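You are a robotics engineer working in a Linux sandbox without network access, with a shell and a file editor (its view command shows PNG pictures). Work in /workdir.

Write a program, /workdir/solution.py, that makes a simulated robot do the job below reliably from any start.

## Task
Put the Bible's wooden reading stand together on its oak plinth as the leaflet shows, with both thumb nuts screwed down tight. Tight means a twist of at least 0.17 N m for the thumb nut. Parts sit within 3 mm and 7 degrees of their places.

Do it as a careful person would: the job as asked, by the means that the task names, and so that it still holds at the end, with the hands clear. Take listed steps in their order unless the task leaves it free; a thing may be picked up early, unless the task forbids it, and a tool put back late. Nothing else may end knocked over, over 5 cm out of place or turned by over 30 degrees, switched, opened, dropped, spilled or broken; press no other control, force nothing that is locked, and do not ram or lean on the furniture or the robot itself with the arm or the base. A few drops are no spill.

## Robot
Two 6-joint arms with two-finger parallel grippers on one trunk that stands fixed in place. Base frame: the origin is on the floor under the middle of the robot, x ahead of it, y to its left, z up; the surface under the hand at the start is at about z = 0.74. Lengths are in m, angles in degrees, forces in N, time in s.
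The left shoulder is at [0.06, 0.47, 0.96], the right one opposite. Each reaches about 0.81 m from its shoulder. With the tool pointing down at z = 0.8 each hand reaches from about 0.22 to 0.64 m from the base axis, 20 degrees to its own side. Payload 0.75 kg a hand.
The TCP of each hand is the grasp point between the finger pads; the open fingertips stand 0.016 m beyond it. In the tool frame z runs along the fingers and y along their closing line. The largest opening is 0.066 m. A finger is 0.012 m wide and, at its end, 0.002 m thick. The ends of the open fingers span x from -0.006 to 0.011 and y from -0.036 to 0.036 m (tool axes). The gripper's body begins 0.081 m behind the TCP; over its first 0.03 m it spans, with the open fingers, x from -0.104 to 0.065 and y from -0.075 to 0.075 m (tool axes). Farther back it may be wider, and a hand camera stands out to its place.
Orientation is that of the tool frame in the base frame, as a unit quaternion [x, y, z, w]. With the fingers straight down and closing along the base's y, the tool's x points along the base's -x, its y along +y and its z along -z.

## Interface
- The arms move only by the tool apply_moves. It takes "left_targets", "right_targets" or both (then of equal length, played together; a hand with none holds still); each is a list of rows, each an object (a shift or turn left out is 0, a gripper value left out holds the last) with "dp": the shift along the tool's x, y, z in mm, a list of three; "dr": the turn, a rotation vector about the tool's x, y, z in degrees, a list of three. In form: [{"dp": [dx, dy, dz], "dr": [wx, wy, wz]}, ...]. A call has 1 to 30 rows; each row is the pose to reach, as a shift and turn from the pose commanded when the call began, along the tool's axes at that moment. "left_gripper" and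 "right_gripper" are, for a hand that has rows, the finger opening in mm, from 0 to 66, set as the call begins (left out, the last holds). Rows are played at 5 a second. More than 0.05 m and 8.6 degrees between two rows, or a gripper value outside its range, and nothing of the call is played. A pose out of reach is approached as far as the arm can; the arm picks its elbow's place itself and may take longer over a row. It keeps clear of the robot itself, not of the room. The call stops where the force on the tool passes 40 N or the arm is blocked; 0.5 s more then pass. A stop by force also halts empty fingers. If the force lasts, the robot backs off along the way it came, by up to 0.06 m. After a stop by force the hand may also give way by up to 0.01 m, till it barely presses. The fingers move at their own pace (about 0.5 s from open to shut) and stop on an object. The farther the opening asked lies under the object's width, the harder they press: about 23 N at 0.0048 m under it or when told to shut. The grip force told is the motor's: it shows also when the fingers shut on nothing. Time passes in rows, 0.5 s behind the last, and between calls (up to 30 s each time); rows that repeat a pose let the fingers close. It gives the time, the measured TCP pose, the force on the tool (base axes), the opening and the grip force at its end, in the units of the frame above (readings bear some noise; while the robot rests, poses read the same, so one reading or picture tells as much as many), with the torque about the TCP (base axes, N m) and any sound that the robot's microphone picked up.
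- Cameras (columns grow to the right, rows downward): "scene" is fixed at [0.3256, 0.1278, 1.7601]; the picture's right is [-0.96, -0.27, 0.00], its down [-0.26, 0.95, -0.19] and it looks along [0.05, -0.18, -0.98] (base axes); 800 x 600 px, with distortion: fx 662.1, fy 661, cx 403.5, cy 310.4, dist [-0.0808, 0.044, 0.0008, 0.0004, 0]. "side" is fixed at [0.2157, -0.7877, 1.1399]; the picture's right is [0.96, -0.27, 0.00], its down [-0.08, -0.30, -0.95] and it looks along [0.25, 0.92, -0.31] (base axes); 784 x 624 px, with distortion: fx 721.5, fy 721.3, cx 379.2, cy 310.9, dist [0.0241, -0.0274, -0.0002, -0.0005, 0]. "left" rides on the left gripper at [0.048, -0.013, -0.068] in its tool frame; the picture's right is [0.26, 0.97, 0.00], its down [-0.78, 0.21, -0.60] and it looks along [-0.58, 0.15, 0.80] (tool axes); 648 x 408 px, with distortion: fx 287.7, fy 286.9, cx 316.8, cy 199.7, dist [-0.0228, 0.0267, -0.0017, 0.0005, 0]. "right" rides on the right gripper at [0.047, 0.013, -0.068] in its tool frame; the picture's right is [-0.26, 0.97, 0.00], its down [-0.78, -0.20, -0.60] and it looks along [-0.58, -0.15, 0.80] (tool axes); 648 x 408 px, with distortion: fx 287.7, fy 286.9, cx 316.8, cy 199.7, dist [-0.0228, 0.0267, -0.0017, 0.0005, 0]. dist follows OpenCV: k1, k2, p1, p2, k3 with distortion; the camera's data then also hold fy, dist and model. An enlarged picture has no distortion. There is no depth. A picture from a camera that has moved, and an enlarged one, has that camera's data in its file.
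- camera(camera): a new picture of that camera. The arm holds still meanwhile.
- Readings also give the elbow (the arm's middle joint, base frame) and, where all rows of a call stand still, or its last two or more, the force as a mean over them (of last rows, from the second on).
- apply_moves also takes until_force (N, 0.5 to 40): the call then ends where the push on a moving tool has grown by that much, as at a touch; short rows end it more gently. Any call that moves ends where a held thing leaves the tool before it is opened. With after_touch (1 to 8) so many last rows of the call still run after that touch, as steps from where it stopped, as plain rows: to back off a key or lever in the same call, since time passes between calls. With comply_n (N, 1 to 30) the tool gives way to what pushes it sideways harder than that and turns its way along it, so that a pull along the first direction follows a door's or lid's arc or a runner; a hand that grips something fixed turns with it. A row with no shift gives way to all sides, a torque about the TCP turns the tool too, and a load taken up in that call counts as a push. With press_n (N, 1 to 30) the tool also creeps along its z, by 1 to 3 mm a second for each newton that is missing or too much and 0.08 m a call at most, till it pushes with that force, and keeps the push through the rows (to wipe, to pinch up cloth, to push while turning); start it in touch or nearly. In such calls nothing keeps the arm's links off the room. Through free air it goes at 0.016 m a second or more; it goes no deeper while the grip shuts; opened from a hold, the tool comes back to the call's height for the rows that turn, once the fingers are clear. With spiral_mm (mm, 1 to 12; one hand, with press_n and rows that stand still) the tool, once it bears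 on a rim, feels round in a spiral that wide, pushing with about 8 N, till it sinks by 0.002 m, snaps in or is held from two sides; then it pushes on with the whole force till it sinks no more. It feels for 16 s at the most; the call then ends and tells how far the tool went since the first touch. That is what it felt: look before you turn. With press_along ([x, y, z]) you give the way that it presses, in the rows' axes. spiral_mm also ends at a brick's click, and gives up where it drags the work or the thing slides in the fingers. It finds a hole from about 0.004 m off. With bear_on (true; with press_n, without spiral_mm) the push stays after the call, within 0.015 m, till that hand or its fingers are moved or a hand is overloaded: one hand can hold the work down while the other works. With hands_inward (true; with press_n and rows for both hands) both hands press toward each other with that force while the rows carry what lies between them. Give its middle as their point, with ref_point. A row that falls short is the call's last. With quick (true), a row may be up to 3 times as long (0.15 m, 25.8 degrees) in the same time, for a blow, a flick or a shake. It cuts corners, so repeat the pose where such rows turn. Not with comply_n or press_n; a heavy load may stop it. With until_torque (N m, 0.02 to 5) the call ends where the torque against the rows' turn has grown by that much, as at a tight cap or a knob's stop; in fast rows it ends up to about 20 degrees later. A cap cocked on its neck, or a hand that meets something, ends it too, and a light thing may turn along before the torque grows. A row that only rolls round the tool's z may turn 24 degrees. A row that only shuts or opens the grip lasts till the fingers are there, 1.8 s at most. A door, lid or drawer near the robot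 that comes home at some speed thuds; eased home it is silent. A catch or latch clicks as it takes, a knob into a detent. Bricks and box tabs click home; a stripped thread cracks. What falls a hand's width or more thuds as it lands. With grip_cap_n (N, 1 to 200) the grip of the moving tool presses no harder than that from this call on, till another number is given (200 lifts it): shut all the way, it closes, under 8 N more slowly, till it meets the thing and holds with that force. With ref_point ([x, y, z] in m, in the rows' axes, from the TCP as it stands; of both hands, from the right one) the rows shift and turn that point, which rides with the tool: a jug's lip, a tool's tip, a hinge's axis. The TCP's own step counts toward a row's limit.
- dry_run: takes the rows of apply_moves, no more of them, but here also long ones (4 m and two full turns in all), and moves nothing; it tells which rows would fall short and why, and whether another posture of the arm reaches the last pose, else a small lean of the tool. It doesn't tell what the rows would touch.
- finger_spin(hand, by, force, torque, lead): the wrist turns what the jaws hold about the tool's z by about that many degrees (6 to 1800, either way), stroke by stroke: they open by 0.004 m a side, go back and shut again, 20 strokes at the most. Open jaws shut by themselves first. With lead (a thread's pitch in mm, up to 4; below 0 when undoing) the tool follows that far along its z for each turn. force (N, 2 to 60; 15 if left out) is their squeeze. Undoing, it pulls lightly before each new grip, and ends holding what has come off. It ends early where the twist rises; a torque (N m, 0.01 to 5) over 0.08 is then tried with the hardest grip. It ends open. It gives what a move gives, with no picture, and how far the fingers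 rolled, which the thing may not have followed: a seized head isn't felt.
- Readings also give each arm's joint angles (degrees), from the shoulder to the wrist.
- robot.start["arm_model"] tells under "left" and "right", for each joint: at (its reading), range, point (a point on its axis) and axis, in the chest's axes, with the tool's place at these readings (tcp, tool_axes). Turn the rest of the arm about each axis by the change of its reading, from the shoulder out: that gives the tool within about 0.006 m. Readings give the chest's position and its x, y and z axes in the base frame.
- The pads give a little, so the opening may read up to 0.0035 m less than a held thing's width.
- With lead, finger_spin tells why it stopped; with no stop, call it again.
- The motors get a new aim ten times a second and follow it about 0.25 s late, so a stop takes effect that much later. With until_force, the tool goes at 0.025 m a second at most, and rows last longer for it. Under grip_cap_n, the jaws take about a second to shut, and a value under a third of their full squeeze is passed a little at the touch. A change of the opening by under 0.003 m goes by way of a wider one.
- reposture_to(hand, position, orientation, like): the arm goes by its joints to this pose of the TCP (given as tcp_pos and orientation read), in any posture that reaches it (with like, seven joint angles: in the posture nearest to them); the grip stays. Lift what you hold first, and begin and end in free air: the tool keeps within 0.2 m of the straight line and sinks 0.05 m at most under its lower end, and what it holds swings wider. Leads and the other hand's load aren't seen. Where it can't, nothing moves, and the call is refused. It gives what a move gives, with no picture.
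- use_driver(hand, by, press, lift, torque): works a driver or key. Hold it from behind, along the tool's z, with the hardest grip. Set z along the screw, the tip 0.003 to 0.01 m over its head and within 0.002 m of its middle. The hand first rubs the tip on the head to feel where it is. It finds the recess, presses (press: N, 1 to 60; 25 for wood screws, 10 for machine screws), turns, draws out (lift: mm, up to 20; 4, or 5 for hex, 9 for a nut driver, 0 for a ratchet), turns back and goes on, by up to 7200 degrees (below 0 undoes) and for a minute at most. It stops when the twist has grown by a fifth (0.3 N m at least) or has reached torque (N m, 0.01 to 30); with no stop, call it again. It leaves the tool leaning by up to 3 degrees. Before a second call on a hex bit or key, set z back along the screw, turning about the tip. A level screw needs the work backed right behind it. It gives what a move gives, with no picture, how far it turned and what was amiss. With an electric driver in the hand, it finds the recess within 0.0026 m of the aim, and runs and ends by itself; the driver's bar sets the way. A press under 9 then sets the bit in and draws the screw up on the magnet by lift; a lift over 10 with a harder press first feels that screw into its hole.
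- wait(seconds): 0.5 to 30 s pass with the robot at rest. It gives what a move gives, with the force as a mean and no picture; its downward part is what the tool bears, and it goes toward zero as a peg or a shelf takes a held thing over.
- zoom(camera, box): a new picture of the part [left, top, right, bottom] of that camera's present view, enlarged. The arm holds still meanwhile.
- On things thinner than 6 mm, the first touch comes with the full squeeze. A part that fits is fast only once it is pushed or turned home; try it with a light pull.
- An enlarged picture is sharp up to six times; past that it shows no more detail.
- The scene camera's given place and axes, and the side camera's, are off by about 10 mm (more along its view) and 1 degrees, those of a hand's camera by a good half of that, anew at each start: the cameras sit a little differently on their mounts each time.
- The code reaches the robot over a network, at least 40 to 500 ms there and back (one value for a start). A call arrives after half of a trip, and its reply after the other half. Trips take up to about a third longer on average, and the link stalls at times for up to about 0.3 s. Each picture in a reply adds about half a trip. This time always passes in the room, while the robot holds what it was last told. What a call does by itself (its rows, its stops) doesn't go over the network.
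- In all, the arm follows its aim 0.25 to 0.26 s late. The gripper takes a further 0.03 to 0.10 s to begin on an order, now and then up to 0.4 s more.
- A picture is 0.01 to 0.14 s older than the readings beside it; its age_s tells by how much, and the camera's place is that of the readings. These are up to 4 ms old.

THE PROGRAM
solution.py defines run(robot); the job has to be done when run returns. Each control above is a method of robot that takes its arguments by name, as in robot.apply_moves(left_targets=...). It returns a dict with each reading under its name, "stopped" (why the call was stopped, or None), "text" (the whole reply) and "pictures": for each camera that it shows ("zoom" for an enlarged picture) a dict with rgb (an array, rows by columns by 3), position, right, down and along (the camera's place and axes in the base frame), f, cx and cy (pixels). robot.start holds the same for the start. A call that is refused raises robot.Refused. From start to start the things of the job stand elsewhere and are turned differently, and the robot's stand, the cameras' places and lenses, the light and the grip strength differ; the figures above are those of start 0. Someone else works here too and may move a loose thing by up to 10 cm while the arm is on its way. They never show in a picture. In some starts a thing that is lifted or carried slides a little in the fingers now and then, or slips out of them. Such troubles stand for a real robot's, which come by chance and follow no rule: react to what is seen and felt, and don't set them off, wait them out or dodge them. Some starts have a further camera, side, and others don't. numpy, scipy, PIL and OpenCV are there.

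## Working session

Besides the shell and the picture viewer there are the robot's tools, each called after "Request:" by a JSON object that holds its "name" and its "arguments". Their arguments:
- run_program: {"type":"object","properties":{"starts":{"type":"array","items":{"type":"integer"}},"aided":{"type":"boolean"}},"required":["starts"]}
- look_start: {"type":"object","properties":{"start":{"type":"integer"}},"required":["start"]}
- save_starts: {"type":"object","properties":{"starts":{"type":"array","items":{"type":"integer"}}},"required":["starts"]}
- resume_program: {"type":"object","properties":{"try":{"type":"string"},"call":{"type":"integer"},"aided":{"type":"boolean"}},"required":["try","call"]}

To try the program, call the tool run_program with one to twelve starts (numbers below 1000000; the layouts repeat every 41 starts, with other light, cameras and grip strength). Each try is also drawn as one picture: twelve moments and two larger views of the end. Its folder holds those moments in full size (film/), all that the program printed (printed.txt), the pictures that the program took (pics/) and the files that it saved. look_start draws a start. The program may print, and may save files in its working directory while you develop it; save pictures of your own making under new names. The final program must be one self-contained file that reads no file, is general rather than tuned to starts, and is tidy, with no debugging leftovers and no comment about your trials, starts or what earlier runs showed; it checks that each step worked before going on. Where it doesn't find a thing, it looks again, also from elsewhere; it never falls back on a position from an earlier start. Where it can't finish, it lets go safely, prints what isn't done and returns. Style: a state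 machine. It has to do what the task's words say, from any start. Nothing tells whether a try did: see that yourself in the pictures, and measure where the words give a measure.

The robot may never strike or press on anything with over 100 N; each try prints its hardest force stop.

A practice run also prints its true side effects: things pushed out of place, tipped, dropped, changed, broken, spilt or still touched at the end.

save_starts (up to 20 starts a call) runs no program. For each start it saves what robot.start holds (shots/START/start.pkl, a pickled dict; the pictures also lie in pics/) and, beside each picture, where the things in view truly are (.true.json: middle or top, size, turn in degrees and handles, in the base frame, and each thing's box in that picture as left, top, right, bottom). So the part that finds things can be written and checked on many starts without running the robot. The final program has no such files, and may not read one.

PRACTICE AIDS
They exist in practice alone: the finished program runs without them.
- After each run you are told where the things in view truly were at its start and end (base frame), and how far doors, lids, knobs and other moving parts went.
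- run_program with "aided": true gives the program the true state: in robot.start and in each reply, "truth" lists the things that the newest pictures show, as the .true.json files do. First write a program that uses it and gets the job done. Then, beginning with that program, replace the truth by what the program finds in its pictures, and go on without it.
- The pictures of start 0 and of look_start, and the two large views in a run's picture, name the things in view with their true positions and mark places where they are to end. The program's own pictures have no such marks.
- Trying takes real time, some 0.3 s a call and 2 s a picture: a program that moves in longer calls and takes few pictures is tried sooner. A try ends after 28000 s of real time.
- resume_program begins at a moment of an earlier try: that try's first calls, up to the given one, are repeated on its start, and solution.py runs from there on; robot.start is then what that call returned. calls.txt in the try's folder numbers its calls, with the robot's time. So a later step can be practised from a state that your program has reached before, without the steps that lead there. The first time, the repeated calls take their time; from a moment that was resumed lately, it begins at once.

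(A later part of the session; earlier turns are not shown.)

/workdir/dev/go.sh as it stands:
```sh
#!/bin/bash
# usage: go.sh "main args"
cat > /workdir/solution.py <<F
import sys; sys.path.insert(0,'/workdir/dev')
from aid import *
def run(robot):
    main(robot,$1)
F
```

Request:
{"name": "run_program", "arguments": {"starts": [40,85,86,87,88,89,90,91,92,93]}}

```text
start 40: the program ran to its end; ended at 849 s after 535 calls; force stops 2, the hardest at 51 N; side effects: st side1 is still touched; picture: runs/047_start40/film.png
truly, at the start (base frame, m): oak plinth middle [0.601, -0.222, 0.762], turned -88.0 degrees; notched side middle [0.649, 0.132, 0.816], turned -79.0 degrees; page peg middle [0.608, 0.19, 0.775], turned -79.0 degrees; notched side middle [0.66, 0.073, 0.816], turned -79.0 degrees; page peg middle [0.663, 0.201, 0.775], turned -79.0 degrees; round rail middle [0.423, 0.118, 0.76], turned -91.0 degrees; round rail middle [0.471, 0.117, 0.76], turned -91.0 degrees; round rail middle [0.355, 0.108, 0.748], turned -86.0 degrees; ledge bar middle [0.465, -0.188, 0.747], turned -83.0 degrees; thumb nut middle [0.396, -0.119, 0.747], turned -169.0 degrees; thumb nut middle [0.396, -0.285, 0.747], turned 151.0 degrees; bread table middle [0.44, 0.51, 0.758], turned -94.0 degrees; lampstand middle [0.44, 0.44, 0.767], turned -84.0 degrees; tabernacle base middle [0.595, 0.537, 0.749], turned -90.0 degrees; basin foot middle [0.44, 0.375, 0.754], turned -90.0 degrees; tin lid middle [0.665, -0.44, 0.749], turned 90.0 degrees
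truly, at the end (base frame, m): oak plinth middle [0.464, -0.302, 0.762], turned -89.0 degrees; notched side middle [0.483, -0.216, 0.817], turned -88.0 degrees; page peg middle [0.608, 0.191, 0.775], turned -79.0 degrees; notched side middle [0.444, -0.461, 0.826], turned -122.0 degrees; page peg middle [0.663, 0.201, 0.775], turned -79.0 degrees; round rail middle [0.423, 0.118, 0.76], turned -91.0 degrees; round rail middle [0.471, 0.117, 0.76], turned -91.0 degrees; round rail middle [0.355, 0.108, 0.748], turned -86.0 degrees; ledge bar middle [0.407, -0.303, 0.766], turned 91.0 degrees; thumb nut middle [0.404, -0.202, 0.78], turned 106.0 degrees; thumb nut middle [0.409, -0.405, 0.78], turned -178.0 degrees; tin lid middle [0.665, -0.44, 0.749], turned 90.0 degrees; flask cap middle [0.665, -0.515, 0.748], turned 90.0 degrees; juice flask middle [0.755, -0.515, 0.779], turned -90.0 degrees; bread tin middle [0.755, -0.44, 0.755], turned -90.0 degrees; bread table middle [0.44, 0.51, 0.758], turned -94.0 degrees
The thumb nut is tight at 0.32 N m.
The thumb nut is tight at 0.34 N m.
Trouble: no hand can get at the notched side
Trouble: no hand can get at the notched side
Trouble: the left camera does not show the notched side where it should be
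Trouble: the left hand has not got the notched side
Trouble: the left arm was kept short of its aim
Trouble: the left arm was kept short of its aim
Trouble: the right arm was stopped in row 2 (right hand): the force on the tool passed its limit at 51 N (the readings are from after the stop); the commanded pose is now the measured one
Trouble: the right arm was stopped in row 2 (right hand): the force on the tool passed its limit at 46 N (the readings are from after the stop); the commanded pose is now the measured one
Not done: notched side, round rail, round rail, round rail, page peg, page peg (the right arm was stopped in row 2 (right hand): the force on the tool passed its limit at 46 N (the readings are from after the stop); the commanded pose is now the measured one).

start 85: the program ran to its end; ended at 1036 s after 653 calls; force stops 0; side effects: none; picture: runs/047_start85/film.png
truly, at the start (base frame, m): oak plinth middle [0.602, -0.185, 0.762], turned -86.0 degrees; notched side middle [0.582, 0.092, 0.816], turned -99.0 degrees; page peg middle [0.563, 0.161, 0.775], turned -99.0 degrees; notched side middle [0.573, 0.033, 0.816], turned -99.0 degrees; page peg middle [0.619, 0.152, 0.775], turned -99.0 degrees; round rail middle [0.357, 0.066, 0.76], turned -82.0 degrees; round rail middle [0.405, 0.073, 0.76], turned -82.0 degrees; round rail middle [0.333, -0.072, 0.748], turned -69.0 degrees; ledge bar middle [0.425, -0.21, 0.747], turned -81.0 degrees; thumb nut middle [0.313, -0.094, 0.747], turned -108.0 degrees; thumb nut middle [0.327, -0.176, 0.747], turned 117.0 degrees; bread table middle [0.39, 0.51, 0.758], turned -94.0 degrees; lampstand middle [0.39, 0.44, 0.767], turned -84.0 degrees; tabernacle base middle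 [0.545, 0.537, 0.749], turned -90.0 degrees; rail cradle middle [0.405, 0.073, 0.75], turned -82.0 degrees; basin foot middle [0.39, 0.375, 0.754], turned -90.0 degrees
truly, at the end (base frame, m): oak plinth middle [0.463, -0.283, 0.762], turned -86.0 degrees; notched side middle [0.478, -0.196, 0.817], turned -86.0 degrees; page peg middle [0.402, -0.245, 0.79], turned 140.0 degrees; notched side middle [0.489, -0.366, 0.817], turned -86.0 degrees; page peg middle [0.408, -0.328, 0.79], turned 65.0 degrees; round rail middle [0.522, -0.278, 0.863], turned 94.0 degrees; round rail middle [0.488, -0.281, 0.829], turned -86.0 degrees; round rail middle [0.455, -0.283, 0.795], turned -86.0 degrees; ledge bar middle [0.405, -0.287, 0.766], turned 94.0 degrees; thumb nut middle [0.412, -0.389, 0.78], turned -76.0 degrees; thumb nut middle [0.398, -0.185, 0.78], turned 41.0 degrees; bread table middle [0.39, 0.51, 0.758], turned -94.0 degrees; lampstand middle [0.39, 0.44, 0.767], turned -84.0 degrees; basin foot middle [0.39, 0.375, 0.754], turned -90.0 degrees; tabernacle base middle [0.545, 0.537, 0.749], turned -90.0 degrees; bronze altar middle [0.353, 0.309, 0.758], turned -97.0 degrees
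The thumb nut is tight at 0.32 N m.
The thumb nut is tight at 0.32 N m.
Trouble: the notched side has slid in the fingers
The reading stand is together.

start 86: the program ran to its end; ended at 1277 s after 709 calls; force stops 0; side effects: none; picture: runs/047_start86/film.png
truly, at the start (base frame, m): oak plinth middle [0.563, -0.25, 0.762], turned 92.0 degrees; notched side middle [0.601, 0.041, 0.816], turned -93.0 degrees; page peg middle [0.576, 0.108, 0.775], turned -93.0 degrees; notched side middle [0.597, -0.019, 0.816], turned -93.0 degrees; page peg middle [0.632, 0.104, 0.775], turned -93.0 degrees; round rail middle [0.311, 0.067, 0.748], turned 98.0 degrees; round rail middle [0.413, 0.106, 0.76], turned -93.0 degrees; round rail middle [0.461, 0.103, 0.76], turned -93.0 degrees; ledge bar middle [0.423, -0.215, 0.747], turned -89.0 degrees; thumb nut middle [0.368, -0.072, 0.747], turned 28.0 degrees; thumb nut middle [0.363, -0.196, 0.747], turned 3.0 degrees; bread table middle [0.39, 0.51, 0.758], turned -94.0 degrees; lampstand middle [0.39, 0.44, 0.767], turned -84.0 degrees; tabernacle base middle [0.545, 0.537, 0.749], turned -90.0 degrees; basin foot middle [0.39, 0.375, 0.754], turned -90.0 degrees; rail cradle middle [0.413, 0.106, 0.75], turned -93.0 degrees
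truly, at the end (base frame, m): oak plinth middle [0.48, -0.291, 0.762], turned 89.0 degrees; notched side middle [0.459, -0.375, 0.817], turned 89.0 degrees; page peg middle [0.539, -0.333, 0.79], turned 165.0 degrees; notched side middle [0.46, -0.205, 0.817], turned 89.0 degrees; page peg middle [0.539, -0.249, 0.79], turned -179.0 degrees; round rail middle [0.421, -0.29, 0.863], turned 89.0 degrees; round rail middle [0.454, -0.289, 0.829], turned -91.0 degrees; round rail middle [0.489, -0.29, 0.795], turned 89.0 degrees; ledge bar middle [0.539, -0.291, 0.766], turned -90.0 degrees; thumb nut middle [0.539, -0.189, 0.78], turned -106.0 degrees; thumb nut middle [0.537, -0.393, 0.78], turned 89.0 degrees; bread table middle [0.39, 0.51, 0.758], turned -94.0 degrees; lampstand middle [0.39, 0.44, 0.767], turned -84.0 degrees; basin foot middle [0.39, 0.375, 0.754], turned -90.0 degrees; tabernacle base middle [0.545, 0.537, 0.749], turned -90.0 degrees; bronze altar middle [0.353, 0.309, 0.758], turned -97.0 degrees
The thumb nut is tight at 0.35 N m.
The thumb nut is tight at 0.32 N m.
Trouble: the notched side has slid in the fingers
The reading stand is together.

start 87: the program ran to its end; ended at 2036 s after 1008 calls; force stops 0; side effects: none; picture: runs/047_start87/film.png
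truly, at the start (base frame, m): oak plinth middle [0.494, -0.103, 0.762], turned 90.0 degrees; notched side middle [0.538, 0.168, 0.816], turned -104.0 degrees; page peg middle [0.525, 0.238, 0.775], turned -104.0 degrees; notched side middle [0.523, 0.11, 0.816], turned -104.0 degrees; page peg middle [0.58, 0.225, 0.775], turned -104.0 degrees; round rail middle [0.332, -0.055, 0.748], turned -95.0 degrees; round rail middle [0.354, 0.184, 0.76], turned -87.0 degrees; round rail middle [0.402, 0.186, 0.76], turned -87.0 degrees; ledge bar middle [0.375, -0.11, 0.747], turned -88.0 degrees; thumb nut middle [0.274, -0.247, 0.747], turned 41.0 degrees; thumb nut middle [0.281, -0.167, 0.747], turned -130.0 degrees; rail cradle middle [0.354, 0.184, 0.75], turned -87.0 degrees; bronze altar middle [0.303, 0.359, 0.758], turned -97.0 degrees; wash basin middle [0.377, 0.359, 0.757], turned -90.0 degrees; pillar middle [0.454, 0.359, 0.786], turned -90.0 degrees; parts block middle [0.538, 0.173, 0.749], turned -104.0 degrees
truly, at the end (base frame, m): oak plinth middle [0.374, -0.219, 0.762], turned 89.0 degrees; notched side middle [0.354, -0.133, 0.817], turned 89.0 degrees; page peg middle [0.431, -0.262, 0.79], turned 135.0 degrees; notched side middle [0.352, -0.303, 0.817], turned 89.0 degrees; page peg middle [0.247, -0.249, 0.747], turned 167.0 degrees; round rail middle [0.315, -0.218, 0.863], turned 89.0 degrees; round rail middle [0.382, -0.219, 0.795], turned -91.0 degrees; round rail middle [0.349, -0.218, 0.829], turned 89.0 degrees; ledge bar middle [0.432, -0.22, 0.766], turned -91.0 degrees; thumb nut middle [0.434, -0.118, 0.78], turned 19.0 degrees; thumb nut middle [0.43, -0.322, 0.78], turned -39.0 degrees; bread table middle [0.34, 0.56,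 0.758], turned -94.0 degrees; lampstand middle [0.34, 0.49, 0.767], turned -84.0 degrees; basin foot middle [0.34, 0.425, 0.754], turned -90.0 degrees; tabernacle base middle [0.495, 0.587, 0.749], turned -90.0 degrees; wash basin middle [0.377, 0.359, 0.757], turned -90.0 degrees
The thumb nut is tight at 0.32 N m.
The thumb nut is tight at 0.32 N m.
Trouble: the round rail has left the right hand
Trouble: the page peg has slid in the fingers
Trouble: the right camera does not show the page peg where it should be
Trouble: no hand can get at the page peg
Trouble: no hand can get at the page peg
Trouble: no hand can get at the page peg
Trouble: no hand can get at the page peg
Trouble: no hand can get at the page peg
Not done: page peg (no hand can get at the page peg).

start 88: the program ran to its end; ended at 1334 s after 716 calls; force stops 0; side effects: none; picture: runs/047_start88/film.png
truly, at the start (base frame, m): oak plinth middle [0.558, -0.108, 0.762], turned -88.0 degrees; notched side middle [0.596, 0.191, 0.816], turned -102.0 degrees; page peg middle [0.581, 0.261, 0.775], turned -102.0 degrees; notched side middle [0.584, 0.132, 0.816], turned -102.0 degrees; page peg middle [0.635, 0.249, 0.775], turned -102.0 degrees; round rail middle [0.356, 0.22, 0.76], turned -86.0 degrees; round rail middle [0.404, 0.224, 0.76], turned -86.0 degrees; round rail middle [0.452, 0.227, 0.76], turned -86.0 degrees; ledge bar middle [0.411, -0.039, 0.747], turned -86.0 degrees; thumb nut middle [0.331, -0.012, 0.747], turned 115.0 degrees; thumb nut middle [0.341, -0.165, 0.747], turned -80.0 degrees; rail cradle middle [0.404, 0.224, 0.75], turned -86.0 degrees; bronze altar middle [0.353, 0.409, 0.758], turned -97.0 degrees; wash basin middle [0.427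, 0.409, 0.757], turned -90.0 degrees; pillar middle [0.504, 0.409, 0.786], turned -90.0 degrees; basin rest middle [0.427, 0.409, 0.747], turned -90.0 degrees
truly, at the end (base frame, m): oak plinth middle [0.404, -0.233, 0.762], turned -88.0 degrees; notched side middle [0.428, -0.318, 0.817], turned -88.0 degrees; page peg middle [0.346, -0.193, 0.79], turned -178.0 degrees; notched side middle [0.422, -0.148, 0.817], turned -88.0 degrees; page peg middle [0.349, -0.276, 0.79], turned -151.0 degrees; round rail middle [0.396, -0.233, 0.795], turned 92.0 degrees; round rail middle [0.43, -0.232, 0.829], turned 92.0 degrees; round rail middle [0.464, -0.232, 0.863], turned 92.0 degrees; ledge bar middle [0.347, -0.235, 0.766], turned -88.0 degrees; thumb nut middle [0.343, -0.133, 0.78], turned 34.0 degrees; thumb nut middle [0.349, -0.337, 0.78], turned -47.0 degrees; lampstand middle [0.39, 0.54, 0.767], turned -84.0 degrees; bread table middle [0.39, 0.61, 0.758], turned -94.0 degrees; basin foot middle [0.39, 0.475, 0.754], turned -90.0 degrees; bronze altar middle [0.353, 0.409, 0.758], turned -97.0 degrees; wash basin middle [0.427, 0.409, 0.757], turned -90.0 degrees
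The thumb nut is tight at 0.33 N m.
The thumb nut is tight at 0.33 N m.
The reading stand is together.

start 89: the program ran to its end; ended at 1457 s after 834 calls; force stops 0; side effects: none; picture: runs/047_start89/film.png
truly, at the start (base frame, m): oak plinth middle [0.582, -0.134, 0.762], turned -103.0 degrees; notched side middle [0.568, 0.113, 0.816], turned -91.0 degrees; page peg middle [0.539, 0.178, 0.775], turned -91.0 degrees; notched side middle [0.567, 0.053, 0.816], turned -91.0 degrees; page peg middle [0.595, 0.178, 0.775], turned -91.0 degrees; round rail middle [0.372, 0.145, 0.76], turned -90.0 degrees; round rail middle [0.334, -0.001, 0.748], turned 89.0 degrees; round rail middle [0.468, 0.145, 0.76], turned -90.0 degrees; ledge bar middle [0.438, -0.209, 0.747], turned -88.0 degrees; thumb nut middle [0.34, -0.221, 0.747], turned 157.0 degrees; thumb nut middle [0.359, -0.146, 0.747], turned -155.0 degrees; rail cradle middle [0.42, 0.145, 0.75], turned -90.0 degrees; bronze altar middle [0.353, 0.359, 0.758], turned -97.0 degrees; wash basin middle [0.427, 0.359, 0.757], turned -90.0 degrees; parts block middle [0.567, 0.118, 0.749], turned -91.0 degrees; basin rest middle [0.427, 0.359, 0.747], turned -90.0 degrees
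truly, at the end (base frame, m): oak plinth middle [0.433, -0.307, 0.762], turned -105.0 degrees; notched side middle [0.432, -0.394, 0.817], turned -105.0 degrees; page peg middle [0.389, -0.251, 0.79], turned 16.0 degrees; notched side middle [0.476, -0.23, 0.817], turned -105.0 degrees; page peg middle [0.367, -0.332, 0.79], turned 119.0 degrees; round rail middle [0.492, -0.321, 0.863], turned -105.0 degrees; round rail middle [0.426, -0.305, 0.795], turned -105.0 degrees; round rail middle [0.459, -0.313, 0.829], turned -105.0 degrees; ledge bar middle [0.378, -0.291, 0.766], turned -105.0 degrees; thumb nut middle [0.351, -0.39, 0.78], turned -30.0 degrees; thumb nut middle [0.403, -0.193, 0.78], turned 98.0 degrees; bread table middle [0.39, 0.56, 0.758], turned -94.0 degrees; lampstand middle [0.39, 0.49, 0.767], turned -84.0 degrees; basin foot middle [0.39, 0.425, 0.754], turned -90.0 degrees; bronze altar middle [0.353, 0.359, 0.758], turned -97.0 degrees; wash basin middle [0.427, 0.359, 0.757], turned -90.0 degrees
The thumb nut is tight at 0.32 N m.
Trouble: the right camera does not show the thumb nut where it should be
Trouble: no hand can get at the thumb nut
Trouble: no hand can get at the thumb nut
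The thumb nut is tight at 0.32 N m.
The reading stand is together.

start 90: the program ran to its end; ended at 1186 s after 683 calls; force stops 0; side effects: none; picture: runs/047_start90/film.png
truly, at the start (base frame, m): oak plinth middle [0.561, -0.141, 0.762], turned -82.0 degrees; notched side middle [0.579, 0.103, 0.816], turned -84.0 degrees; page peg middle [0.543, 0.165, 0.775], turned -84.0 degrees; notched side middle [0.585, 0.043, 0.816], turned -84.0 degrees; page peg middle [0.599, 0.171, 0.775], turned -84.0 degrees; round rail middle [0.366, 0.164, 0.76], turned -104.0 degrees; round rail middle [0.412, 0.153, 0.76], turned -104.0 degrees; round rail middle [0.459, 0.141, 0.76], turned -104.0 degrees; ledge bar middle [0.414, -0.114, 0.747], turned -90.0 degrees; thumb nut middle [0.33, -0.128, 0.747], turned -118.0 degrees; thumb nut middle [0.335, -0.236, 0.747], turned 145.0 degrees; rail cradle middle [0.412, 0.153, 0.75], turned -104.0 degrees; parts block middle [0.577, 0.108, 0.749], turned -84.0 degrees; bronze altar middle [0.353, 0.359, 0.758], turned -97.0 degrees; wash basin middle [0.427, 0.359, 0.757], turned -90.0 degrees; basin rest middle [0.427, 0.359, 0.747], turned -90.0 degrees
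truly, at the end (base frame, m): oak plinth middle [0.423, -0.228, 0.762], turned -84.0 degrees; notched side middle [0.435, -0.141, 0.817], turned -84.0 degrees; page peg middle [0.362, -0.193, 0.79], turned -142.0 degrees; notched side middle [0.454, -0.31, 0.817], turned -84.0 degrees; page peg middle [0.371, -0.276, 0.79], turned -113.0 degrees; round rail middle [0.483, -0.22, 0.863], turned -84.0 degrees; round rail middle [0.45, -0.224, 0.829], turned 96.0 degrees; round rail middle [0.416, -0.228, 0.795], turned -84.0 degrees; ledge bar middle [0.367, -0.234, 0.766], turned 96.0 degrees; thumb nut middle [0.377, -0.335, 0.78], turned 10.0 degrees; thumb nut middle [0.355, -0.133, 0.78], turned 43.0 degrees; lampstand middle [0.39, 0.49, 0.767], turned -84.0 degrees; basin foot middle [0.39, 0.425, 0.754], turned -90.0 degrees; bronze altar middle [0.353, 0.359, 0.758], turned -97.0 degrees; tabernacle base middle [0.545, 0.587, 0.749], turned -90.0 degrees; wash basin middle [0.427, 0.359, 0.757], turned -90.0 degrees
The thumb nut is tight at 0.34 N m.
The thumb nut is tight at 0.32 N m.
The reading stand is together.

start 91: the program ran to its end; ended at 1079 s after 693 calls; force stops 0; side effects: none; picture: runs/047_start91/film.png
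truly, at the start (base frame, m): oak plinth middle [0.552, -0.084, 0.762], turned -86.0 degrees; notched side middle [0.591, 0.229, 0.816], turned -97.0 degrees; page peg middle [0.57, 0.297, 0.775], turned -97.0 degrees; notched side middle [0.584, 0.17, 0.816], turned -97.0 degrees; page peg middle [0.626, 0.291, 0.775], turned -97.0 degrees; round rail middle [0.296, 0.184, 0.748], turned -91.0 degrees; round rail middle [0.338, -0.051, 0.748], turned 65.0 degrees; round rail middle [0.456, 0.226, 0.76], turned -65.0 degrees; ledge bar middle [0.423, -0.073, 0.747], turned -91.0 degrees; thumb nut middle [0.322, -0.03, 0.747], turned 123.0 degrees; thumb nut middle [0.324, -0.191, 0.747], turned 147.0 degrees; bread table middle [0.39, 0.61, 0.758], turned -94.0 degrees; lampstand middle [0.39, 0.54, 0.767], turned -84.0 degrees; tabernacle base middle [0.545, 0.637, 0.749], turned -90.0 degrees; basin foot middle [0.39, 0.475, 0.754], turned -90.0 degrees; rail cradle middle [0.412, 0.206, 0.75], turned -65.0 degrees
truly, at the end (base frame, m): oak plinth middle [0.412, -0.217, 0.762], turned -88.0 degrees; notched side middle [0.435, -0.301, 0.817], turned -88.0 degrees; page peg middle [0.354, -0.176, 0.79], turned 176.0 degrees; notched side middle [0.431, -0.131, 0.817], turned -89.0 degrees; page peg middle [0.356, -0.26, 0.79], turned 106.0 degrees; round rail middle [0.471, -0.216, 0.863], turned -88.0 degrees; round rail middle [0.438, -0.216, 0.829], turned 92.0 degrees; round rail middle [0.404, -0.216, 0.795], turned -88.0 degrees; ledge bar middle [0.355, -0.218, 0.766], turned 91.0 degrees; thumb nut middle [0.351, -0.116, 0.78], turned -104.0 degrees; thumb nut middle [0.357, -0.32, 0.78], turned 45.0 degrees; lampstand middle [0.39, 0.54, 0.767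], turned -84.0 degrees; bread table middle [0.39, 0.61, 0.758], turned -94.0 degrees; basin foot middle [0.39, 0.475, 0.754], turned -90.0 degrees; bronze altar middle [0.353, 0.409, 0.758], turned -97.0 degrees; wash basin middle [0.427, 0.409, 0.757], turned -90.0 degrees
The thumb nut is tight at 0.32 N m.
The thumb nut is tight at 0.37 N m.
The reading stand is together.

start 92: the program ran to its end; ended at 1216 s after 750 calls; force stops 0; side effects: none; picture: runs/047_start92/film.png
truly, at the start (base frame, m): oak plinth middle [0.56, -0.076, 0.762], turned -83.0 degrees; notched side middle [0.588, 0.165, 0.816], turned -87.0 degrees; page peg middle [0.555, 0.229, 0.775], turned -87.0 degrees; notched side middle [0.591, 0.106, 0.816], turned -87.0 degrees; page peg middle [0.611, 0.232, 0.775], turned -87.0 degrees; round rail middle [0.299, 0.122, 0.748], turned 90.0 degrees; round rail middle [0.397, 0.19, 0.76], turned -93.0 degrees; round rail middle [0.445, 0.188, 0.76], turned -93.0 degrees; ledge bar middle [0.425, -0.06, 0.747], turned -88.0 degrees; thumb nut middle [0.336, 0.001, 0.747], turned -79.0 degrees; thumb nut middle [0.35, -0.184, 0.747], turned -180.0 degrees; rail cradle middle [0.397, 0.19, 0.75], turned -93.0 degrees; pillar middle [0.504, 0.409, 0.786], turned -90.0 degrees; wash basin middle [0.427, 0.409, 0.757], turned -90.0 degrees; pillar middle [0.548, 0.409, 0.786], turned -90.0 degrees; basin rest middle [0.427, 0.409, 0.747], turned -90.0 degrees
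truly, at the end (base frame, m): oak plinth middle [0.413, -0.2, 0.762], turned -85.0 degrees; notched side middle [0.441, -0.283, 0.817], turned -85.0 degrees; page peg middle [0.353, -0.164, 0.79], turned -177.0 degrees; notched side middle [0.427, -0.114, 0.817], turned -85.0 degrees; page peg middle [0.36, -0.247, 0.79], turned 140.0 degrees; round rail middle [0.472, -0.196, 0.863], turned 95.0 degrees; round rail middle [0.405, -0.201, 0.795], turned -85.0 degrees; round rail middle [0.439, -0.197, 0.829], turned 95.0 degrees; ledge bar middle [0.356, -0.205, 0.766], turned -85.0 degrees; thumb nut middle [0.347, -0.104, 0.78], turned -66.0 degrees; thumb nut middle [0.364, -0.307, 0.78], turned -146.0 degrees; lampstand middle [0.39, 0.54, 0.767], turned -84.0 degrees; bread table middle [0.39, 0.61, 0.758], turned -94.0 degrees; basin foot middle [0.39, 0.475, 0.754], turned -90.0 degrees; bronze altar middle [0.353, 0.409, 0.758], turned -97.0 degrees; wash basin middle [0.427, 0.409, 0.757], turned -90.0 degrees
Trouble: the right camera does not show the thumb nut where it should be
The thumb nut is tight at 0.36 N m.
The thumb nut is tight at 0.34 N m.
The reading stand is together.

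start 93: the program ran to its end; ended at 1479 s after 746 calls; force stops 0; side effects: none; picture: runs/047_start93/film.png
truly, at the start (base frame, m): oak plinth middle [0.63, -0.077, 0.762], turned -81.0 degrees; notched side middle [0.624, 0.215, 0.816], turned -88.0 degrees; page peg middle [0.592, 0.279, 0.775], turned -88.0 degrees; notched side middle [0.626, 0.155, 0.816], turned -88.0 degrees; page peg middle [0.648, 0.281, 0.775], turned -88.0 degrees; round rail middle [0.421, 0.195, 0.76], turned -87.0 degrees; round rail middle [0.469, 0.197, 0.76], turned -87.0 degrees; round rail middle [0.517, 0.199, 0.76], turned -87.0 degrees; ledge bar middle [0.45, -0.108, 0.747], turned -82.0 degrees; thumb nut middle [0.352, 0.176, 0.747], turned -53.0 degrees; thumb nut middle [0.374, -0.193, 0.747], turned -92.0 degrees; rail cradle middle [0.469, 0.197, 0.75], turned -87.0 degrees; bronze altar middle [0.403, 0.409, 0.758], turned -97.0 degrees; wash basin middle [0.477, 0.409, 0.757], turned -90.0 degrees; parts block middle [0.622, 0.22, 0.749], turned -88.0 degrees; basin rest middle [0.477, 0.409, 0.747], turned -90.0 degrees
truly, at the end (base frame, m): oak plinth middle [0.494, -0.374, 0.762], turned -79.0 degrees; notched side middle [0.531, -0.454, 0.817], turned -79.0 degrees; page peg middle [0.43, -0.343, 0.79], turned 116.0 degrees; notched side middle [0.499, -0.287, 0.817], turned -79.0 degrees; page peg middle [0.446, -0.426, 0.79], turned 146.0 degrees; round rail middle [0.553, -0.362, 0.863], turned -79.0 degrees; round rail middle [0.486, -0.376, 0.795], turned -79.0 degrees; round rail middle [0.52, -0.37, 0.829], turned -79.0 degrees; ledge bar middle [0.438, -0.384, 0.766], turned -79.0 degrees; thumb nut middle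 [0.456, -0.485, 0.78], turned -32.0 degrees; thumb nut middle [0.418, -0.284, 0.78], turned 136.0 degrees; lampstand middle [0.44, 0.54, 0.767], turned -84.0 degrees; bread table middle [0.44, 0.61, 0.758], turned -94.0 degrees; basin foot middle [0.44, 0.475, 0.754], turned -90.0 degrees; bronze altar middle [0.403, 0.409, 0.758], turned -97.0 degrees; wash basin middle [0.477, 0.409, 0.757], turned -90.0 degrees
The thumb nut is tight at 0.41 N m.
The thumb nut is tight at 0.32 N m.
The reading stand is together.
```

```bash
cd /workdir/dev; cp clean_ctx14_b.py fallback_047.py; cat t27.py | head -30; cat t13.py | head -40
```

```text
"""scene survey + calibration on the pictures of all runs"""
from rep import *
import os
import multiprocessing as mp
def one(d):
    name=d.split('/')[-1]
    try: r=Replay(name)
    except Exception as e: return name+' -'
    w=World(r)
    for a in w.arms: a.joints=a.joints_for(a.rest)
    G=World.match.__globals__; G=Finder.rate.__globals__; _fit=G['fit']; last=[None]
    def spy(sights,*b): last[0]=sights; return _fit(sights,*b)
    t0=time.time(); Finder(w,w.scene_view()).take_stock()
    miss=' '.join(AB[k] for k in (plinth_kind,block_kind,cradle_kind) if not w.all(k))+' '+' '.join('%s%d'%(AB[k],w.missing(k)) for k in NEEDED if w.missing(k))
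    anchors=w.all(plinth_kind)+w.all(block_kind); G['fit']=spy; t1=time.time()
    if anchors: w.calibrate_scene(anchors)
    G['fit']=_fit
    t2=time.time(); Finder(w,w.scene).take_stock()
    miss+=' -> %.0fs '%(time.time()-t2)+' '.join(AB[k] for k in (plinth_kind,block_kind,cradle_kind) if not w.all(k))+' '+' '.join('%s%d'%(AB[k],w.missing(k)) for k in NEEDED if w.missing(k))
    if not anchors: return name+' no anchors '+miss
    b=last[0][0][1]; s=last[0][0][0].slacks[0]
    return '%s %s %.0f+%.0fs sup %s cam %s miss %s'%(name,'ok' if w.scene_known else 'FAILED',t1-t0,t2-t1,' '.join('%.2f'%x.support for x in b if x.shape in(PLINTH,BLOCK)),(s.scale@s.value/np.r_[[MM]*3,[DEG]*3]).round(1)[2:5],miss)
if __name__=='__main__':
    D={}
    for d in sorted(glob.glob('/workdir/runs/0[234]*_start*')):
        if len(glob.glob(d+'/pics/0[01]*zoom.png'))>5 and d.split('/')[-1]>'033' and d.split('/')[-1][:3]!='040': D[int(d.split('start')[-1])]=d
    if sys.argv[1:]: D={k:v for k,v in D.items() if str(k) in sys.argv[1:]}
    print(len(D),flush=True)
    with mp.Pool(2) as p:
        for o in p.imap(one,[D[k] for k in sorted(D)]): print(o,flush=True)
from aid import *
from lay import things
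import time
KD={'oak plinth':plinth_kind,**{k.name:k for k in(ledge_kind,nut_kind,side_kind,rail_kind,peg_kind,block_kind,cradle_kind)}}
class Rb:
    Refused=KeyError
    def __init__(s,st): s.start=st
    def camera(s,camera): return {'pictures':s.start['pictures']}
def make(s):
    st=pickle.load(open(f'/workdir/shots/{s}/start.pkl','rb')); job=Job(Rb(st)); w=job.world
    for t in things(s):
        if t['name'] in KD: w.add(KD[t['name']],tpose(t,t['name']!='round rail'))
    if not w.all(block_kind):
        sd=max(w.all(side_kind),key=lambda t:-t.pose[1,3]); w.add(block_kind,sd.pose@shift(-.065,0,-.006))
    for t in w.things:
        if t.kind in(side_kind,peg_kind): t.attach(w.all(block_kind)[0],IN_SEAT)
        if t.kind is rail_kind and t.pose[2,3]>.755 and w.all(cradle_kind): t.attach(w.all(cradle_kind)[0],IN_SEAT)
    v=w.scene_view(); sl=Slack(v.pose[:3,3],10,1); v.slacks=[sl]; fit([(v,[Body(t.shape,t.pose) for t in w.things]+w.hiding())],30)
    w.clutter.carve(v,w.things,[])
    X,Y=CELL_PLACES[...,0],CELL_PLACES[...,1]; edge=X[w.clutter.floor].min()
    m=(X>edge+.01)&(((X<.53)&(Y<.29))|((X<.66)&(Y>-.3)&(Y<.29)))
    w.clutter.floor|=m; w.clutter.heights[m]=0; w.clutter.heights[(Y>.29)&(X<.68)]=np.minimum(w.clutter.heights[(Y>.29)&(X<.68)],.09)*((Y>.34)[(Y>.29)&(X<.68)])
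    return job
def hd(h):
    return '%s[%s t%d c%.1f]'%(h.arm.name[0],' '.join('%d'%x for x in carry(h.grasp.pose,(.0035,0,.008))/MM),np.degrees(np.arccos(-h.grasp.pose[2,2])),h.cost)
if __name__=='__main__':
  for s in map(int,sys.argv[1:]):
    job=make(s); w=job.world; st=job.make_way; o=''; T0=time.time()
    if any(w.missing(k) for k in NEEDED): print(s,'missing',[k.name for k in NEEDED if w.missing(k)]); continue
    try:
      for it in range(150):
        n=st.__name__; p=job.part; t0=time.time()
        if n=='slide': job.plinth.put(job.way[1][-1]); o+=' SLIDE%s'%(job.plinth.pose[:2,3].round(2)); st=job.make_way
        elif n=='approach': h=job.plan.hold; p.carrier,p.local=h.arm,inverse(h.grasp.pose); h.arm.grasp=h.grasp; h.arm.joints=h.arm.joints_for(frame(DOWN,(.35,.3*h.arm.side,1))); o+='\n   %s %s'%(p.kind.name.split()[-1 if p.kind is not ledge_kind else 0],hd(h)); st=job.route
        elif n=='hand_over': h=job.plan.taker; p.carrier,p.local=h.arm,inverse(h.grasp.pose); h.arm.grasp=h.grasp; o+=' >%s %.1f'%(hd(h),job.plan.cost); st=job.route
        elif n=='lay_down': p.carrier,p.local=None,job.spot; o+=' lay%s'%job.spot[:2,3].round(2); st=job.make_way
        elif n=='insert': p.carrier,p.local=job.plinth,STEPS[job.step][1]; job.seated[job.step]=p; o+=' in %.1f'%job.plan.cost; st=job.choose
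        elif n=='inspect': break
        else: st=st()
        if time.time()-t0>3: o+=' (%s %.0fs)'%(n,time.time()-t0)
```

View /workdir/runs/047_start40/film.png

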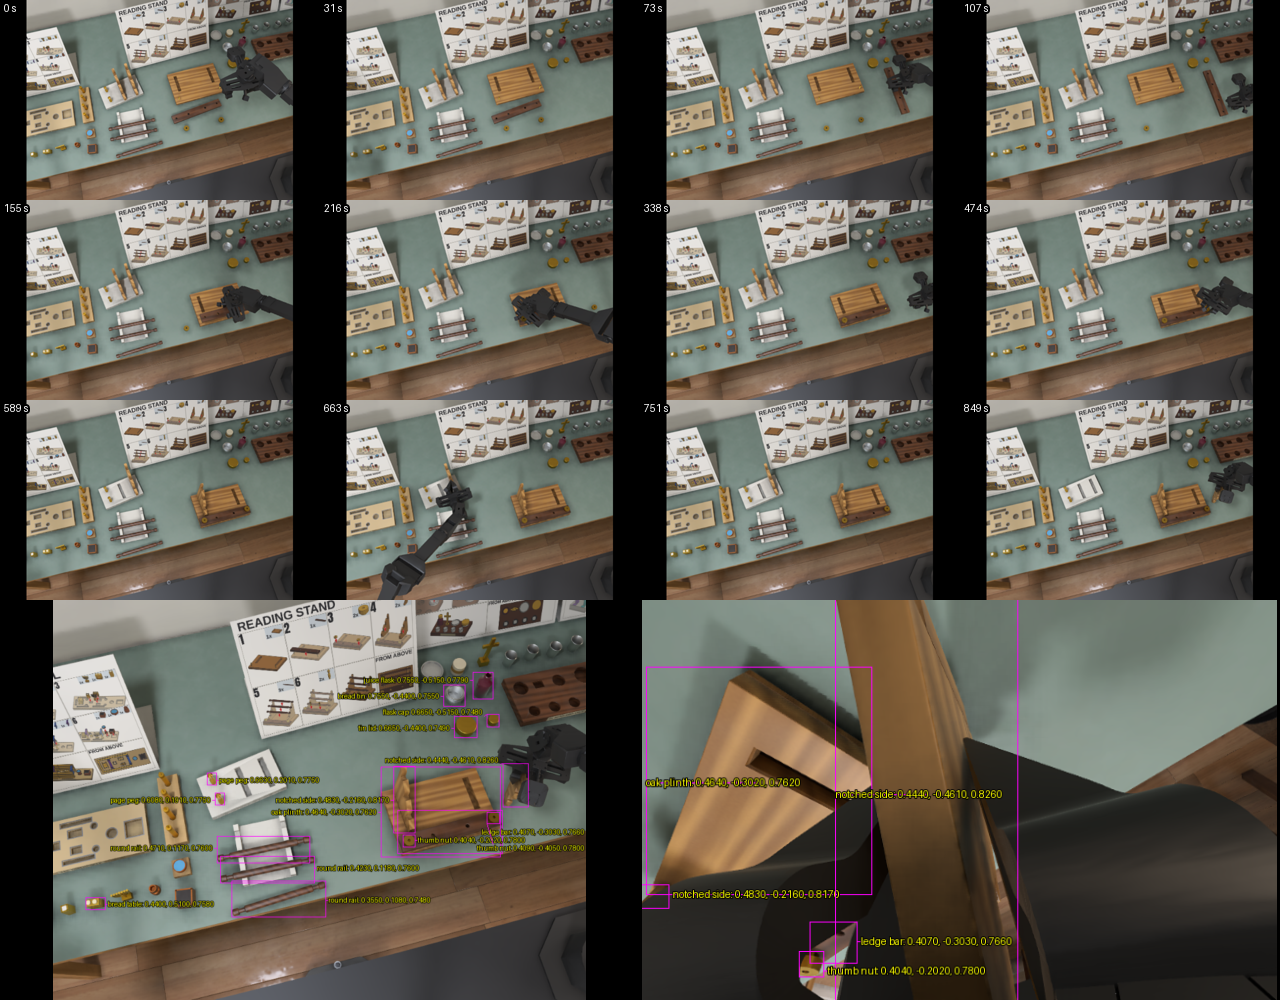

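```bash
cd /workdir/dev; ./go.sh "until=lambda j,n:(n=='recover' and j.troubles>5) or j.step==5"; cat rep.py | head -30
```

```text
from aid import *
class Replay:
    """scene pictures of a run; zooms are resampled from the run's own zooms"""
    Refused=KeyError
    def __init__(s,run,k=0):
        s.dir=glob.glob('/workdir/runs/%s*'%run)[0]; S=int(s.dir.split('start')[-1])
        s.start=pickle.load(open(f'/workdir/shots/{S%41 if S%41<40 else 0}/start.pkl','rb')); s.n=0; s.truth=None
        fs=sorted(glob.glob(s.dir+'/pics/*.png')); sc=[f for f in fs if 'scene' in f][1+k]
        s.scene=loadpng(sc); s.zs=[]
        for f in fs[fs.index(sc)+1:]:
            if 'zoom' not in f: break
            s.zs.append(loadpng(f))
    def camera(s,camera): return {'pictures':{'scene':s.scene}}
    def zoom(s,camera,box):
        v=View(s.scene); c=np.array([(box[0]+box[2])/2,(box[1]+box[3])/2]); f=v.focal[0]*800/(box[2]-box[0])
        K=np.array([[v.focal[0],0,v.centre[0]],[0,v.focal[1],v.centre[1]],[0,0,1]])
        n=cv2.undistortPoints(c.reshape(1,1,2),K,v.distortion).ravel()
        p=dict(s.scene,f=f,fy=f,cx=400-n[0]*f,cy=300-n[1]*f,dist=np.zeros(5),rgb=np.zeros((600,800,3),np.uint8))
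        t,sh=rays(View(p),1); t=t.reshape(*sh,3); out=p['rgb']
        for z in [s.scene]+sorted(s.zs,key=lambda z:-abs(np.log(z['f']/f))):
            zv=View(z); px=zv.project(t).astype(np.float32); m=zv.inside(px,1)
            out[m]=cv2.remap(np.ascontiguousarray(z['rgb']),px[...,0],px[...,1],cv2.INTER_LINEAR)[m]
        return {'pictures':{'zoom':p}}
if __name__=='__main__':
    r=Replay(sys.argv[1]); w=World(r); ims=[]
    for a in w.arms: a.joints=a.joints_for(a.rest)
    _fit=fit; last=[None]
    def spy(sights,*b): last[0]=sights[0]; return _fit(sights,*b)
    fit.__globals__['fit']=spy
    _rate=Finder.rate
```

Request:
{"name": "run_program", "arguments": {"starts": [40,81], "aided": true}}

```text
start 40: the program ran to its end; ended at 681 s after 425 calls; force stops 0; side effects: none; picture: runs/048_start40/film.png
truly, at the start (base frame, m): oak plinth middle [0.601, -0.222, 0.762], turned -88.0 degrees; notched side middle [0.649, 0.132, 0.816], turned -79.0 degrees; page peg middle [0.608, 0.19, 0.775], turned -79.0 degrees; notched side middle [0.66, 0.073, 0.816], turned -79.0 degrees; page peg middle [0.663, 0.201, 0.775], turned -79.0 degrees; round rail middle [0.423, 0.118, 0.76], turned -91.0 degrees; round rail middle [0.471, 0.117, 0.76], turned -91.0 degrees; round rail middle [0.355, 0.108, 0.748], turned -86.0 degrees; ledge bar middle [0.465, -0.188, 0.747], turned -83.0 degrees; thumb nut middle [0.396, -0.119, 0.747], turned -169.0 degrees; thumb nut middle [0.396, -0.285, 0.747], turned 151.0 degrees; bread table middle [0.44, 0.51, 0.758], turned -94.0 degrees; lampstand middle [0.44, 0.44, 0.767], turned -84.0 degrees; tabernacle base middle [0.595, 0.537, 0.749], turned -90.0 degrees; basin foot middle [0.44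, 0.375, 0.754], turned -90.0 degrees; tin lid middle [0.665, -0.44, 0.749], turned 90.0 degrees
truly, at the end (base frame, m): oak plinth middle [0.463, -0.3, 0.762], turned -89.0 degrees; notched side middle [0.483, -0.214, 0.817], turned -89.0 degrees; page peg middle [0.608, 0.19, 0.775], turned -79.0 degrees; notched side middle [0.66, 0.073, 0.816], turned -79.0 degrees; page peg middle [0.663, 0.201, 0.775], turned -79.0 degrees; round rail middle [0.423, 0.118, 0.76], turned -91.0 degrees; round rail middle [0.471, 0.117, 0.76], turned -91.0 degrees; round rail middle [0.355, 0.108, 0.748], turned -86.0 degrees; ledge bar middle [0.406, -0.301, 0.766], turned 91.0 degrees; thumb nut middle [0.404, -0.199, 0.78], turned 109.0 degrees; thumb nut middle [0.407, -0.403, 0.78], turned -174.0 degrees; rail cradle middle [0.471, 0.117, 0.75], turned -91.0 degrees; parts block middle [0.647, 0.137, 0.749], turned -79.0 degrees; pillar middle [0.554, 0.309, 0.786], turned -90.0 degrees; pillar middle [0.598, 0.309, 0.786], turned -90.0 degrees; pillar middle [0.642, 0.309, 0.786], turned -90.0 degrees
The thumb nut is tight at 0.33 N m.
The thumb nut is tight at 0.33 N m.
#363 unblock: Trouble: no hand can get at the notched side
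#371 unblock: Trouble: no hand can get at the notched side
#384 pick: Trouble: the left camera does not show the notched side where it should be
#397 approach: Trouble: the left camera does not show the notched side where it should be
#413 pick: Trouble: the left camera does not show the notched side where it should be
#425 unblock: Trouble: no hand can get at the notched side
HALT == #425 680s/726s recover si

start 81: the program ran to its end; ended at 643 s after 386 calls; force stops 0; side effects: none; picture: runs/048_start81/film.png
truly, at the start (base frame, m): oak plinth middle [0.601, -0.222, 0.762], turned -88.0 degrees; notched side middle [0.649, 0.132, 0.816], turned -79.0 degrees; page peg middle [0.608, 0.19, 0.775], turned -79.0 degrees; notched side middle [0.66, 0.073, 0.816], turned -79.0 degrees; page peg middle [0.663, 0.201, 0.775], turned -79.0 degrees; round rail middle [0.423, 0.118, 0.76], turned -91.0 degrees; round rail middle [0.471, 0.117, 0.76], turned -91.0 degrees; round rail middle [0.355, 0.108, 0.748], turned -86.0 degrees; ledge bar middle [0.465, -0.188, 0.747], turned -83.0 degrees; thumb nut middle [0.396, -0.119, 0.747], turned -169.0 degrees; thumb nut middle [0.396, -0.285, 0.747], turned 151.0 degrees; bread table middle [0.44, 0.51, 0.758], turned -94.0 degrees; lampstand middle [0.44, 0.44, 0.767], turned -84.0 degrees; tabernacle base middle [0.595, 0.537, 0.749], turned -90.0 degrees; basin foot middle [0.44, 0.375, 0.754], turned -90.0 degrees
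truly, at the end (base frame, m): oak plinth middle [0.463, -0.298, 0.762], turned -89.0 degrees; notched side middle [0.481, -0.213, 0.817], turned -89.0 degrees; page peg middle [0.608, 0.19, 0.775], turned -79.0 degrees; notched side middle [0.66, 0.073, 0.816], turned -79.0 degrees; page peg middle [0.663, 0.201, 0.775], turned -79.0 degrees; round rail middle [0.423, 0.118, 0.76], turned -91.0 degrees; round rail middle [0.471, 0.117, 0.76], turned -91.0 degrees; round rail middle [0.355, 0.108, 0.748], turned -86.0 degrees; ledge bar middle [0.405, -0.3, 0.766], turned 91.0 degrees; thumb nut middle [0.402, -0.198, 0.78], turned 107.0 degrees; thumb nut middle [0.407, -0.402, 0.78], turned 136.0 degrees; bread table middle [0.44, 0.51, 0.758], turned -94.0 degrees; lampstand middle [0.44, 0.44, 0.767], turned -84.0 degrees; basin foot middle [0.44, 0.375, 0.754], turned -90.0 degrees; bronze altar middle [0.403, 0.309, 0.758], turned -97.0 degrees; tabernacle base middle [0.595, 0.537, 0.749], turned -90.0 degrees
The thumb nut is tight at 0.32 N m.
The thumb nut is tight at 0.32 N m.
#350 unblock: Trouble: no hand can get at the notched side
#358 unblock: Trouble: no hand can get at the notched side
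#365 unblock: Trouble: no hand can get at the notched side
#372 unblock: Trouble: no hand can get at the notched side
#379 unblock: Trouble: no hand can get at the notched side
#386 unblock: Trouble: no hand can get at the notched side
HALT == #386 563s/681s recover si
```

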